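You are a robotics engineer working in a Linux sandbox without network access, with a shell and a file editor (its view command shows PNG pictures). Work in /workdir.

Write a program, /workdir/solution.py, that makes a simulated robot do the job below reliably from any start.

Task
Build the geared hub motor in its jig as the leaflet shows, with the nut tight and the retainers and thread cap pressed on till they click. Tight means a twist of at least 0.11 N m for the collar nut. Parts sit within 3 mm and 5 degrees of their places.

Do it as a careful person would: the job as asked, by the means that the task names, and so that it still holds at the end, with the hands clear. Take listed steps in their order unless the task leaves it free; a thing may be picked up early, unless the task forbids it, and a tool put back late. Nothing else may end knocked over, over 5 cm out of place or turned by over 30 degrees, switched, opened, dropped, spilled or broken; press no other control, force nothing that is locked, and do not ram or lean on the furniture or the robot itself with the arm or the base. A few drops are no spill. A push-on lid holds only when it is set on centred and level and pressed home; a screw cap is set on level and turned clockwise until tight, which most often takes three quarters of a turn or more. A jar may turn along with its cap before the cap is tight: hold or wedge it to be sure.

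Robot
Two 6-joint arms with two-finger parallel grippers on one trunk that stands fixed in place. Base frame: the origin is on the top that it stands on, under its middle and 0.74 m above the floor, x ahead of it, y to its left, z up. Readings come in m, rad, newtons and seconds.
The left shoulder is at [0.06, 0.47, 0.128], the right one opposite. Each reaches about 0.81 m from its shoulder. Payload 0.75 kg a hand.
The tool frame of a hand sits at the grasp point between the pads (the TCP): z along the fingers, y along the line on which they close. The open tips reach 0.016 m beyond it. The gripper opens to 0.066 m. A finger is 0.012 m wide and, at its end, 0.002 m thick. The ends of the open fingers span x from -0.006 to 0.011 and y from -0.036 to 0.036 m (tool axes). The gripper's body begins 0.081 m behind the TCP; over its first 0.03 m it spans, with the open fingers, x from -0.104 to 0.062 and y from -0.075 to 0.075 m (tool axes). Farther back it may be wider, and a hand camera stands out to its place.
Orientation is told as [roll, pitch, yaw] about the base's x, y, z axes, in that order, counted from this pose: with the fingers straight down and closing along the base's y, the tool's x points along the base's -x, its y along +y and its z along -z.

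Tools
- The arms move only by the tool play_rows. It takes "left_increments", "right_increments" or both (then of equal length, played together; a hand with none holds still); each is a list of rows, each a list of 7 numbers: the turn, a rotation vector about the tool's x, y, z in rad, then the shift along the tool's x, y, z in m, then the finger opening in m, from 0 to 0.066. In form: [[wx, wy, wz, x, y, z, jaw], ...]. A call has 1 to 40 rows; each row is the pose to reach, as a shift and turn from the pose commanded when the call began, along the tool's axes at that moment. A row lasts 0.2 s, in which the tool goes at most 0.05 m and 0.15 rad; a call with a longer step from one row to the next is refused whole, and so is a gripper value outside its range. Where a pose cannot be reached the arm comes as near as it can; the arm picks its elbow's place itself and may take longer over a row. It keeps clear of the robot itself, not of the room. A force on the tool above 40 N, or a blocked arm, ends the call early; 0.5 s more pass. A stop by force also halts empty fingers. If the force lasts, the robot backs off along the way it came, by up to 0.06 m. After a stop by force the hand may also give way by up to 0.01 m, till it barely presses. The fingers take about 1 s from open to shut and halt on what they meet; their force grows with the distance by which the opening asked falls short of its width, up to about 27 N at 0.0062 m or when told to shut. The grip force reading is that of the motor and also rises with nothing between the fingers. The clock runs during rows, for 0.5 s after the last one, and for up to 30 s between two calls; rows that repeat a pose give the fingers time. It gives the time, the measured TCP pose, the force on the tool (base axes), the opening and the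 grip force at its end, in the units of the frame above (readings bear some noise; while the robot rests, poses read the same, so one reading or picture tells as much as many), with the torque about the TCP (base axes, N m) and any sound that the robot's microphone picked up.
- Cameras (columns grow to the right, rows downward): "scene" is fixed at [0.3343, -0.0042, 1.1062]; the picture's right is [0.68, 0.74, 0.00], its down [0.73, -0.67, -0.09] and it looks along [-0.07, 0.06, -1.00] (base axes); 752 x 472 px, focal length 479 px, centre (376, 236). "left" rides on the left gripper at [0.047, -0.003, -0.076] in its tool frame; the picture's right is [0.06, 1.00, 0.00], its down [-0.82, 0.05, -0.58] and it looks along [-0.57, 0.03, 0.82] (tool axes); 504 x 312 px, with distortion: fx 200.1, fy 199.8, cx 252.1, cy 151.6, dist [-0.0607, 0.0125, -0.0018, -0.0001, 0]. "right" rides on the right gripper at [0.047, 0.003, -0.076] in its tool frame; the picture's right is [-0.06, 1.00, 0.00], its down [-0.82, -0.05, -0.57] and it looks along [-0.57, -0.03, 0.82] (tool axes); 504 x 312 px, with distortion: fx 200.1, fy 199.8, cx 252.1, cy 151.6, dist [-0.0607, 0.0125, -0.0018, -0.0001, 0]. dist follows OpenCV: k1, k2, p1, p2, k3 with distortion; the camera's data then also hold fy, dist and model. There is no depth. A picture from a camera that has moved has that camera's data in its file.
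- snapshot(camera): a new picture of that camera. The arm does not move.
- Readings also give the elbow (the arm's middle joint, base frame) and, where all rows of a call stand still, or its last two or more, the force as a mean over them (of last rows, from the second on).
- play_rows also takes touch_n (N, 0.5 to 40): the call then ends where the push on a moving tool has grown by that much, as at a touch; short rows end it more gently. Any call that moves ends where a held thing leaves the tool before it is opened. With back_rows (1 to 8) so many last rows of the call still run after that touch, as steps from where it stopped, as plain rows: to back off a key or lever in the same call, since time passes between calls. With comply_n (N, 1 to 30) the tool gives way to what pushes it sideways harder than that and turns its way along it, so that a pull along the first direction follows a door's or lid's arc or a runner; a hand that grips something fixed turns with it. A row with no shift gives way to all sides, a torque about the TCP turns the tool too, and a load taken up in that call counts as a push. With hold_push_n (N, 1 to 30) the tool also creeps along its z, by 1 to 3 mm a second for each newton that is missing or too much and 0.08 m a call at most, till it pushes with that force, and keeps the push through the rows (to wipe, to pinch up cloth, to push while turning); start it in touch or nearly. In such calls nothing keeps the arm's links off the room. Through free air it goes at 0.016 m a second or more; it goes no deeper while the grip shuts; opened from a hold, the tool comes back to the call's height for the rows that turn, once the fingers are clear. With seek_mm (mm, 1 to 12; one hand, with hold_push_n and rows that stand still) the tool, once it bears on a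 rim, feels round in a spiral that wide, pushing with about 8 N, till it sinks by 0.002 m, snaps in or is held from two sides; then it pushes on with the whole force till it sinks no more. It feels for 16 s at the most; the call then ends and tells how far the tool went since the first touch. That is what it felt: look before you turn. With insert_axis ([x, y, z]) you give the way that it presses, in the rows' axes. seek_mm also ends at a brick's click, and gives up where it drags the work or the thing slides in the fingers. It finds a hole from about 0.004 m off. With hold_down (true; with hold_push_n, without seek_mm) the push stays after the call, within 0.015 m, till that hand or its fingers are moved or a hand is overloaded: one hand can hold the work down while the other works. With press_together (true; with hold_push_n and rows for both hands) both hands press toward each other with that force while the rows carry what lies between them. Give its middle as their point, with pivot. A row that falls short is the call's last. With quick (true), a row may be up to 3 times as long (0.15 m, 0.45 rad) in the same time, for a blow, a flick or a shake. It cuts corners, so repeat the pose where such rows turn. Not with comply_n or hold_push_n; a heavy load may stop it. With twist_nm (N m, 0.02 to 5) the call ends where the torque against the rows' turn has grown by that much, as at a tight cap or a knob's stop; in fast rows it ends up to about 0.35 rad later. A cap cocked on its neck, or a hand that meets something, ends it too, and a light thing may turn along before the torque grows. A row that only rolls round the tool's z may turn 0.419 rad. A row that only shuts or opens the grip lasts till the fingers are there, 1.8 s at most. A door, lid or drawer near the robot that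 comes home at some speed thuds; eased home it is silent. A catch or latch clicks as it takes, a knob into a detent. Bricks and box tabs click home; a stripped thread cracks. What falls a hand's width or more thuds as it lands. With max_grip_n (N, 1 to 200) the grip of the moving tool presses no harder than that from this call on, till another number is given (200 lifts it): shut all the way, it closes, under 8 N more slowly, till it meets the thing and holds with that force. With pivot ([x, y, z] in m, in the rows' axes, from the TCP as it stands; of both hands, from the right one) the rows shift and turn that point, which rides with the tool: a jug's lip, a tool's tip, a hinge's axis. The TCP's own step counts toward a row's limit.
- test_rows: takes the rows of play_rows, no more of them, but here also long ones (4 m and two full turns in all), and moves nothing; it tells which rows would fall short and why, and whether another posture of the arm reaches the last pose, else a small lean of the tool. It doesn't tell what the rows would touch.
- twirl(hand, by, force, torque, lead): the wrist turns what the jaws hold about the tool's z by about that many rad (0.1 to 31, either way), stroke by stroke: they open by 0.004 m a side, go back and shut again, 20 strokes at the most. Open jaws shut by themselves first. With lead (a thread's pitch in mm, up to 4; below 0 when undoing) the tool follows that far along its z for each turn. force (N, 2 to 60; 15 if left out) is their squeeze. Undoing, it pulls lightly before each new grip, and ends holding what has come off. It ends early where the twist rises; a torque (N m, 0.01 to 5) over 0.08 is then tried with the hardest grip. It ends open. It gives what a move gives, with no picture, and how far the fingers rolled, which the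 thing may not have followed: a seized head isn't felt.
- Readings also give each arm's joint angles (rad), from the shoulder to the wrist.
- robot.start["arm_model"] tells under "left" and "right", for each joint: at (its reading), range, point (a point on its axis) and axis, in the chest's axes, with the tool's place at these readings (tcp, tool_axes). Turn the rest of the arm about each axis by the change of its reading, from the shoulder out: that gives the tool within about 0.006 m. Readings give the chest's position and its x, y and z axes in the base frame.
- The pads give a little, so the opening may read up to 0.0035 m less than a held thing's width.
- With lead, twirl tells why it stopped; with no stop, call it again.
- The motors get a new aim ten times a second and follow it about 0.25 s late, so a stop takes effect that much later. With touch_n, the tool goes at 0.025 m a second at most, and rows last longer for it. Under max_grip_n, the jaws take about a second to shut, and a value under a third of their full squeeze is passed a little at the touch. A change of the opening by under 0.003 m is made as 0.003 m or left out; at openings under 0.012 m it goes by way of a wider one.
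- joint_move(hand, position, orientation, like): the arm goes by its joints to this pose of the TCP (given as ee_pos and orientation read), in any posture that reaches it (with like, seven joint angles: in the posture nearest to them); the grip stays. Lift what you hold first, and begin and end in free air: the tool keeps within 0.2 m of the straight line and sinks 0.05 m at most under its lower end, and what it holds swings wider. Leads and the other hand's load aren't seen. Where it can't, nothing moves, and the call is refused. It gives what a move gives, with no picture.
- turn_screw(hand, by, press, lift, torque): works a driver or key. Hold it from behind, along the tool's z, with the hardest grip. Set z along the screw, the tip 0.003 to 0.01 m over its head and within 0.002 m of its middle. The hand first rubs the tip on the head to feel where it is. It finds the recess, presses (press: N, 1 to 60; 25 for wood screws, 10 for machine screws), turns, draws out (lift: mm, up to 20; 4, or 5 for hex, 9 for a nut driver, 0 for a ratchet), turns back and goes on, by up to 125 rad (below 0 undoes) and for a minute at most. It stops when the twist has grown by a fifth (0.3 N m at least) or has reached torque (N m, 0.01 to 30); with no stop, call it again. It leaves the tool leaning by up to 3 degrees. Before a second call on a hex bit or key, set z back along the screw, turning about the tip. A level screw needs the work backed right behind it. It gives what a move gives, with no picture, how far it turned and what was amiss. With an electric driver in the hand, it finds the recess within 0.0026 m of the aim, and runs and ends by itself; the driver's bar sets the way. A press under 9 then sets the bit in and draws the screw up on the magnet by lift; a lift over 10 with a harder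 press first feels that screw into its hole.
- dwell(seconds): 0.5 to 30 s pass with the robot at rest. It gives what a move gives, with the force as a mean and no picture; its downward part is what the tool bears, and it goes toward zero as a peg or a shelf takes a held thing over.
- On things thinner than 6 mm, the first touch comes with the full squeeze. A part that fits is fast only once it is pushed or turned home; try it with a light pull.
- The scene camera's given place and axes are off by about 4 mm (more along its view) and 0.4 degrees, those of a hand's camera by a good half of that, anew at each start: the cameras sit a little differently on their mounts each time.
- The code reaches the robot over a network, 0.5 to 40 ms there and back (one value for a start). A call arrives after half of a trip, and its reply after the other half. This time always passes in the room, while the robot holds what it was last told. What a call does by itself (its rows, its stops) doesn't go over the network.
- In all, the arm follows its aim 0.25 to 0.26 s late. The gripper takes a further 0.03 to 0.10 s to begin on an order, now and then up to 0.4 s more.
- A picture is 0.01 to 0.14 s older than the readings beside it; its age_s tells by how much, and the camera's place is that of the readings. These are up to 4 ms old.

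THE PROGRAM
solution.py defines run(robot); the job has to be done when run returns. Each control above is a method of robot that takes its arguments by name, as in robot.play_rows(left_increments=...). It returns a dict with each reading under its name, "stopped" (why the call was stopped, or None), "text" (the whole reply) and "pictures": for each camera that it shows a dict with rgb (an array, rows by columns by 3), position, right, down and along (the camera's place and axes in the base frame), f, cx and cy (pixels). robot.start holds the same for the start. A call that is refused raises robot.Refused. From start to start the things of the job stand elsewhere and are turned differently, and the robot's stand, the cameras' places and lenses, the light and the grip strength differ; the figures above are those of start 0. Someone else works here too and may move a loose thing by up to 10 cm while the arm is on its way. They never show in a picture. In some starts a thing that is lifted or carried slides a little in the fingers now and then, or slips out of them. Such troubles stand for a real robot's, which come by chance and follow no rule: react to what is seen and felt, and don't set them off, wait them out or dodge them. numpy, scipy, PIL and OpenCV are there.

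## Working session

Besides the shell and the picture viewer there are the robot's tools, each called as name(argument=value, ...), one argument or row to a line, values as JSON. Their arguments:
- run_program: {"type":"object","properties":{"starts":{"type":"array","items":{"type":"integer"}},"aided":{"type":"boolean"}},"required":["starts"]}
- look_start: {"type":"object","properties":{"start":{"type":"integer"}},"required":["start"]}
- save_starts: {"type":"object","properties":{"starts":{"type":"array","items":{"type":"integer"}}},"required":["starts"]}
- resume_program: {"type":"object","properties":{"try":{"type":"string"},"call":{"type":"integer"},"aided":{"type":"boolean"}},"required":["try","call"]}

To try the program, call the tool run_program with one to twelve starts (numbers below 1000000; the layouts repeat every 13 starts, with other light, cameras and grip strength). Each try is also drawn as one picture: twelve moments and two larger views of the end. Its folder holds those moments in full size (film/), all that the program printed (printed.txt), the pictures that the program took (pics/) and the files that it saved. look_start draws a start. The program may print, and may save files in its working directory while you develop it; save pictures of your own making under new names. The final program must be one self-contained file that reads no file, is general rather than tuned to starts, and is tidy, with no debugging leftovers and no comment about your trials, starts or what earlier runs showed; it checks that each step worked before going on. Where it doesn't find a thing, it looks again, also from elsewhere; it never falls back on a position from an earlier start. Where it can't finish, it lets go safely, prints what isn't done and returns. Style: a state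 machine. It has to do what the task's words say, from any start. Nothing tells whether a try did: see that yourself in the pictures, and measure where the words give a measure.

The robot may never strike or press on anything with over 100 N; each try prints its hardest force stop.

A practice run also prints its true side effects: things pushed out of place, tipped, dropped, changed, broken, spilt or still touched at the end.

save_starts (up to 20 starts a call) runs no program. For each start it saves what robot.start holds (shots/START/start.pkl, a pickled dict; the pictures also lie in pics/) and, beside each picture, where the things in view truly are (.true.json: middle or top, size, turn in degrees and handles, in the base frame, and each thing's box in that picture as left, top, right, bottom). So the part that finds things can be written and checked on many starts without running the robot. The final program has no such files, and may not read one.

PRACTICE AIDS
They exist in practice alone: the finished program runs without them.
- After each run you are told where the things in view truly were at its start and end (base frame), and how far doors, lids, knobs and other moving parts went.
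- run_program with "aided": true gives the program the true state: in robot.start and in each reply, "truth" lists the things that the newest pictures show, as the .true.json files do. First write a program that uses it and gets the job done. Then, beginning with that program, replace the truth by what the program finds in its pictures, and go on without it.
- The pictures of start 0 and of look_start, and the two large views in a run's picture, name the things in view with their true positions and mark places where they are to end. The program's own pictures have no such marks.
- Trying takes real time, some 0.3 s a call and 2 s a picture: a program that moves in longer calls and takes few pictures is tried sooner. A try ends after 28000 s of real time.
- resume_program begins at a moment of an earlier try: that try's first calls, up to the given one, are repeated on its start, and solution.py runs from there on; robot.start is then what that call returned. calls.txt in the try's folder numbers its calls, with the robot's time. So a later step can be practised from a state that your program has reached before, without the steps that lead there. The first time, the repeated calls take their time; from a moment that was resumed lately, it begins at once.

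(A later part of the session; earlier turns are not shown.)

View /workdir/v/076_end.png

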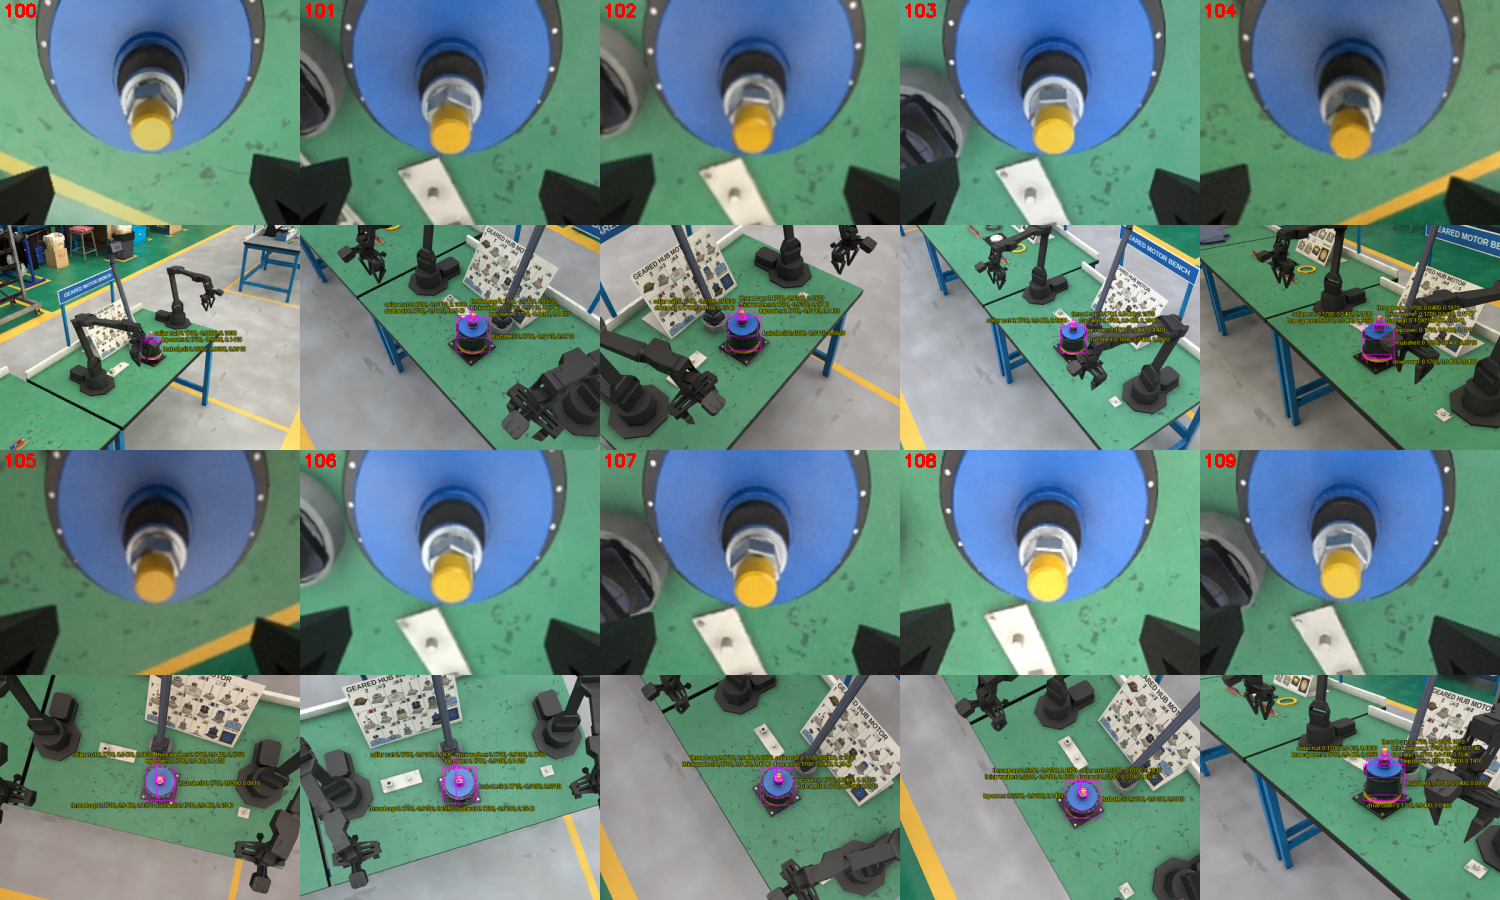

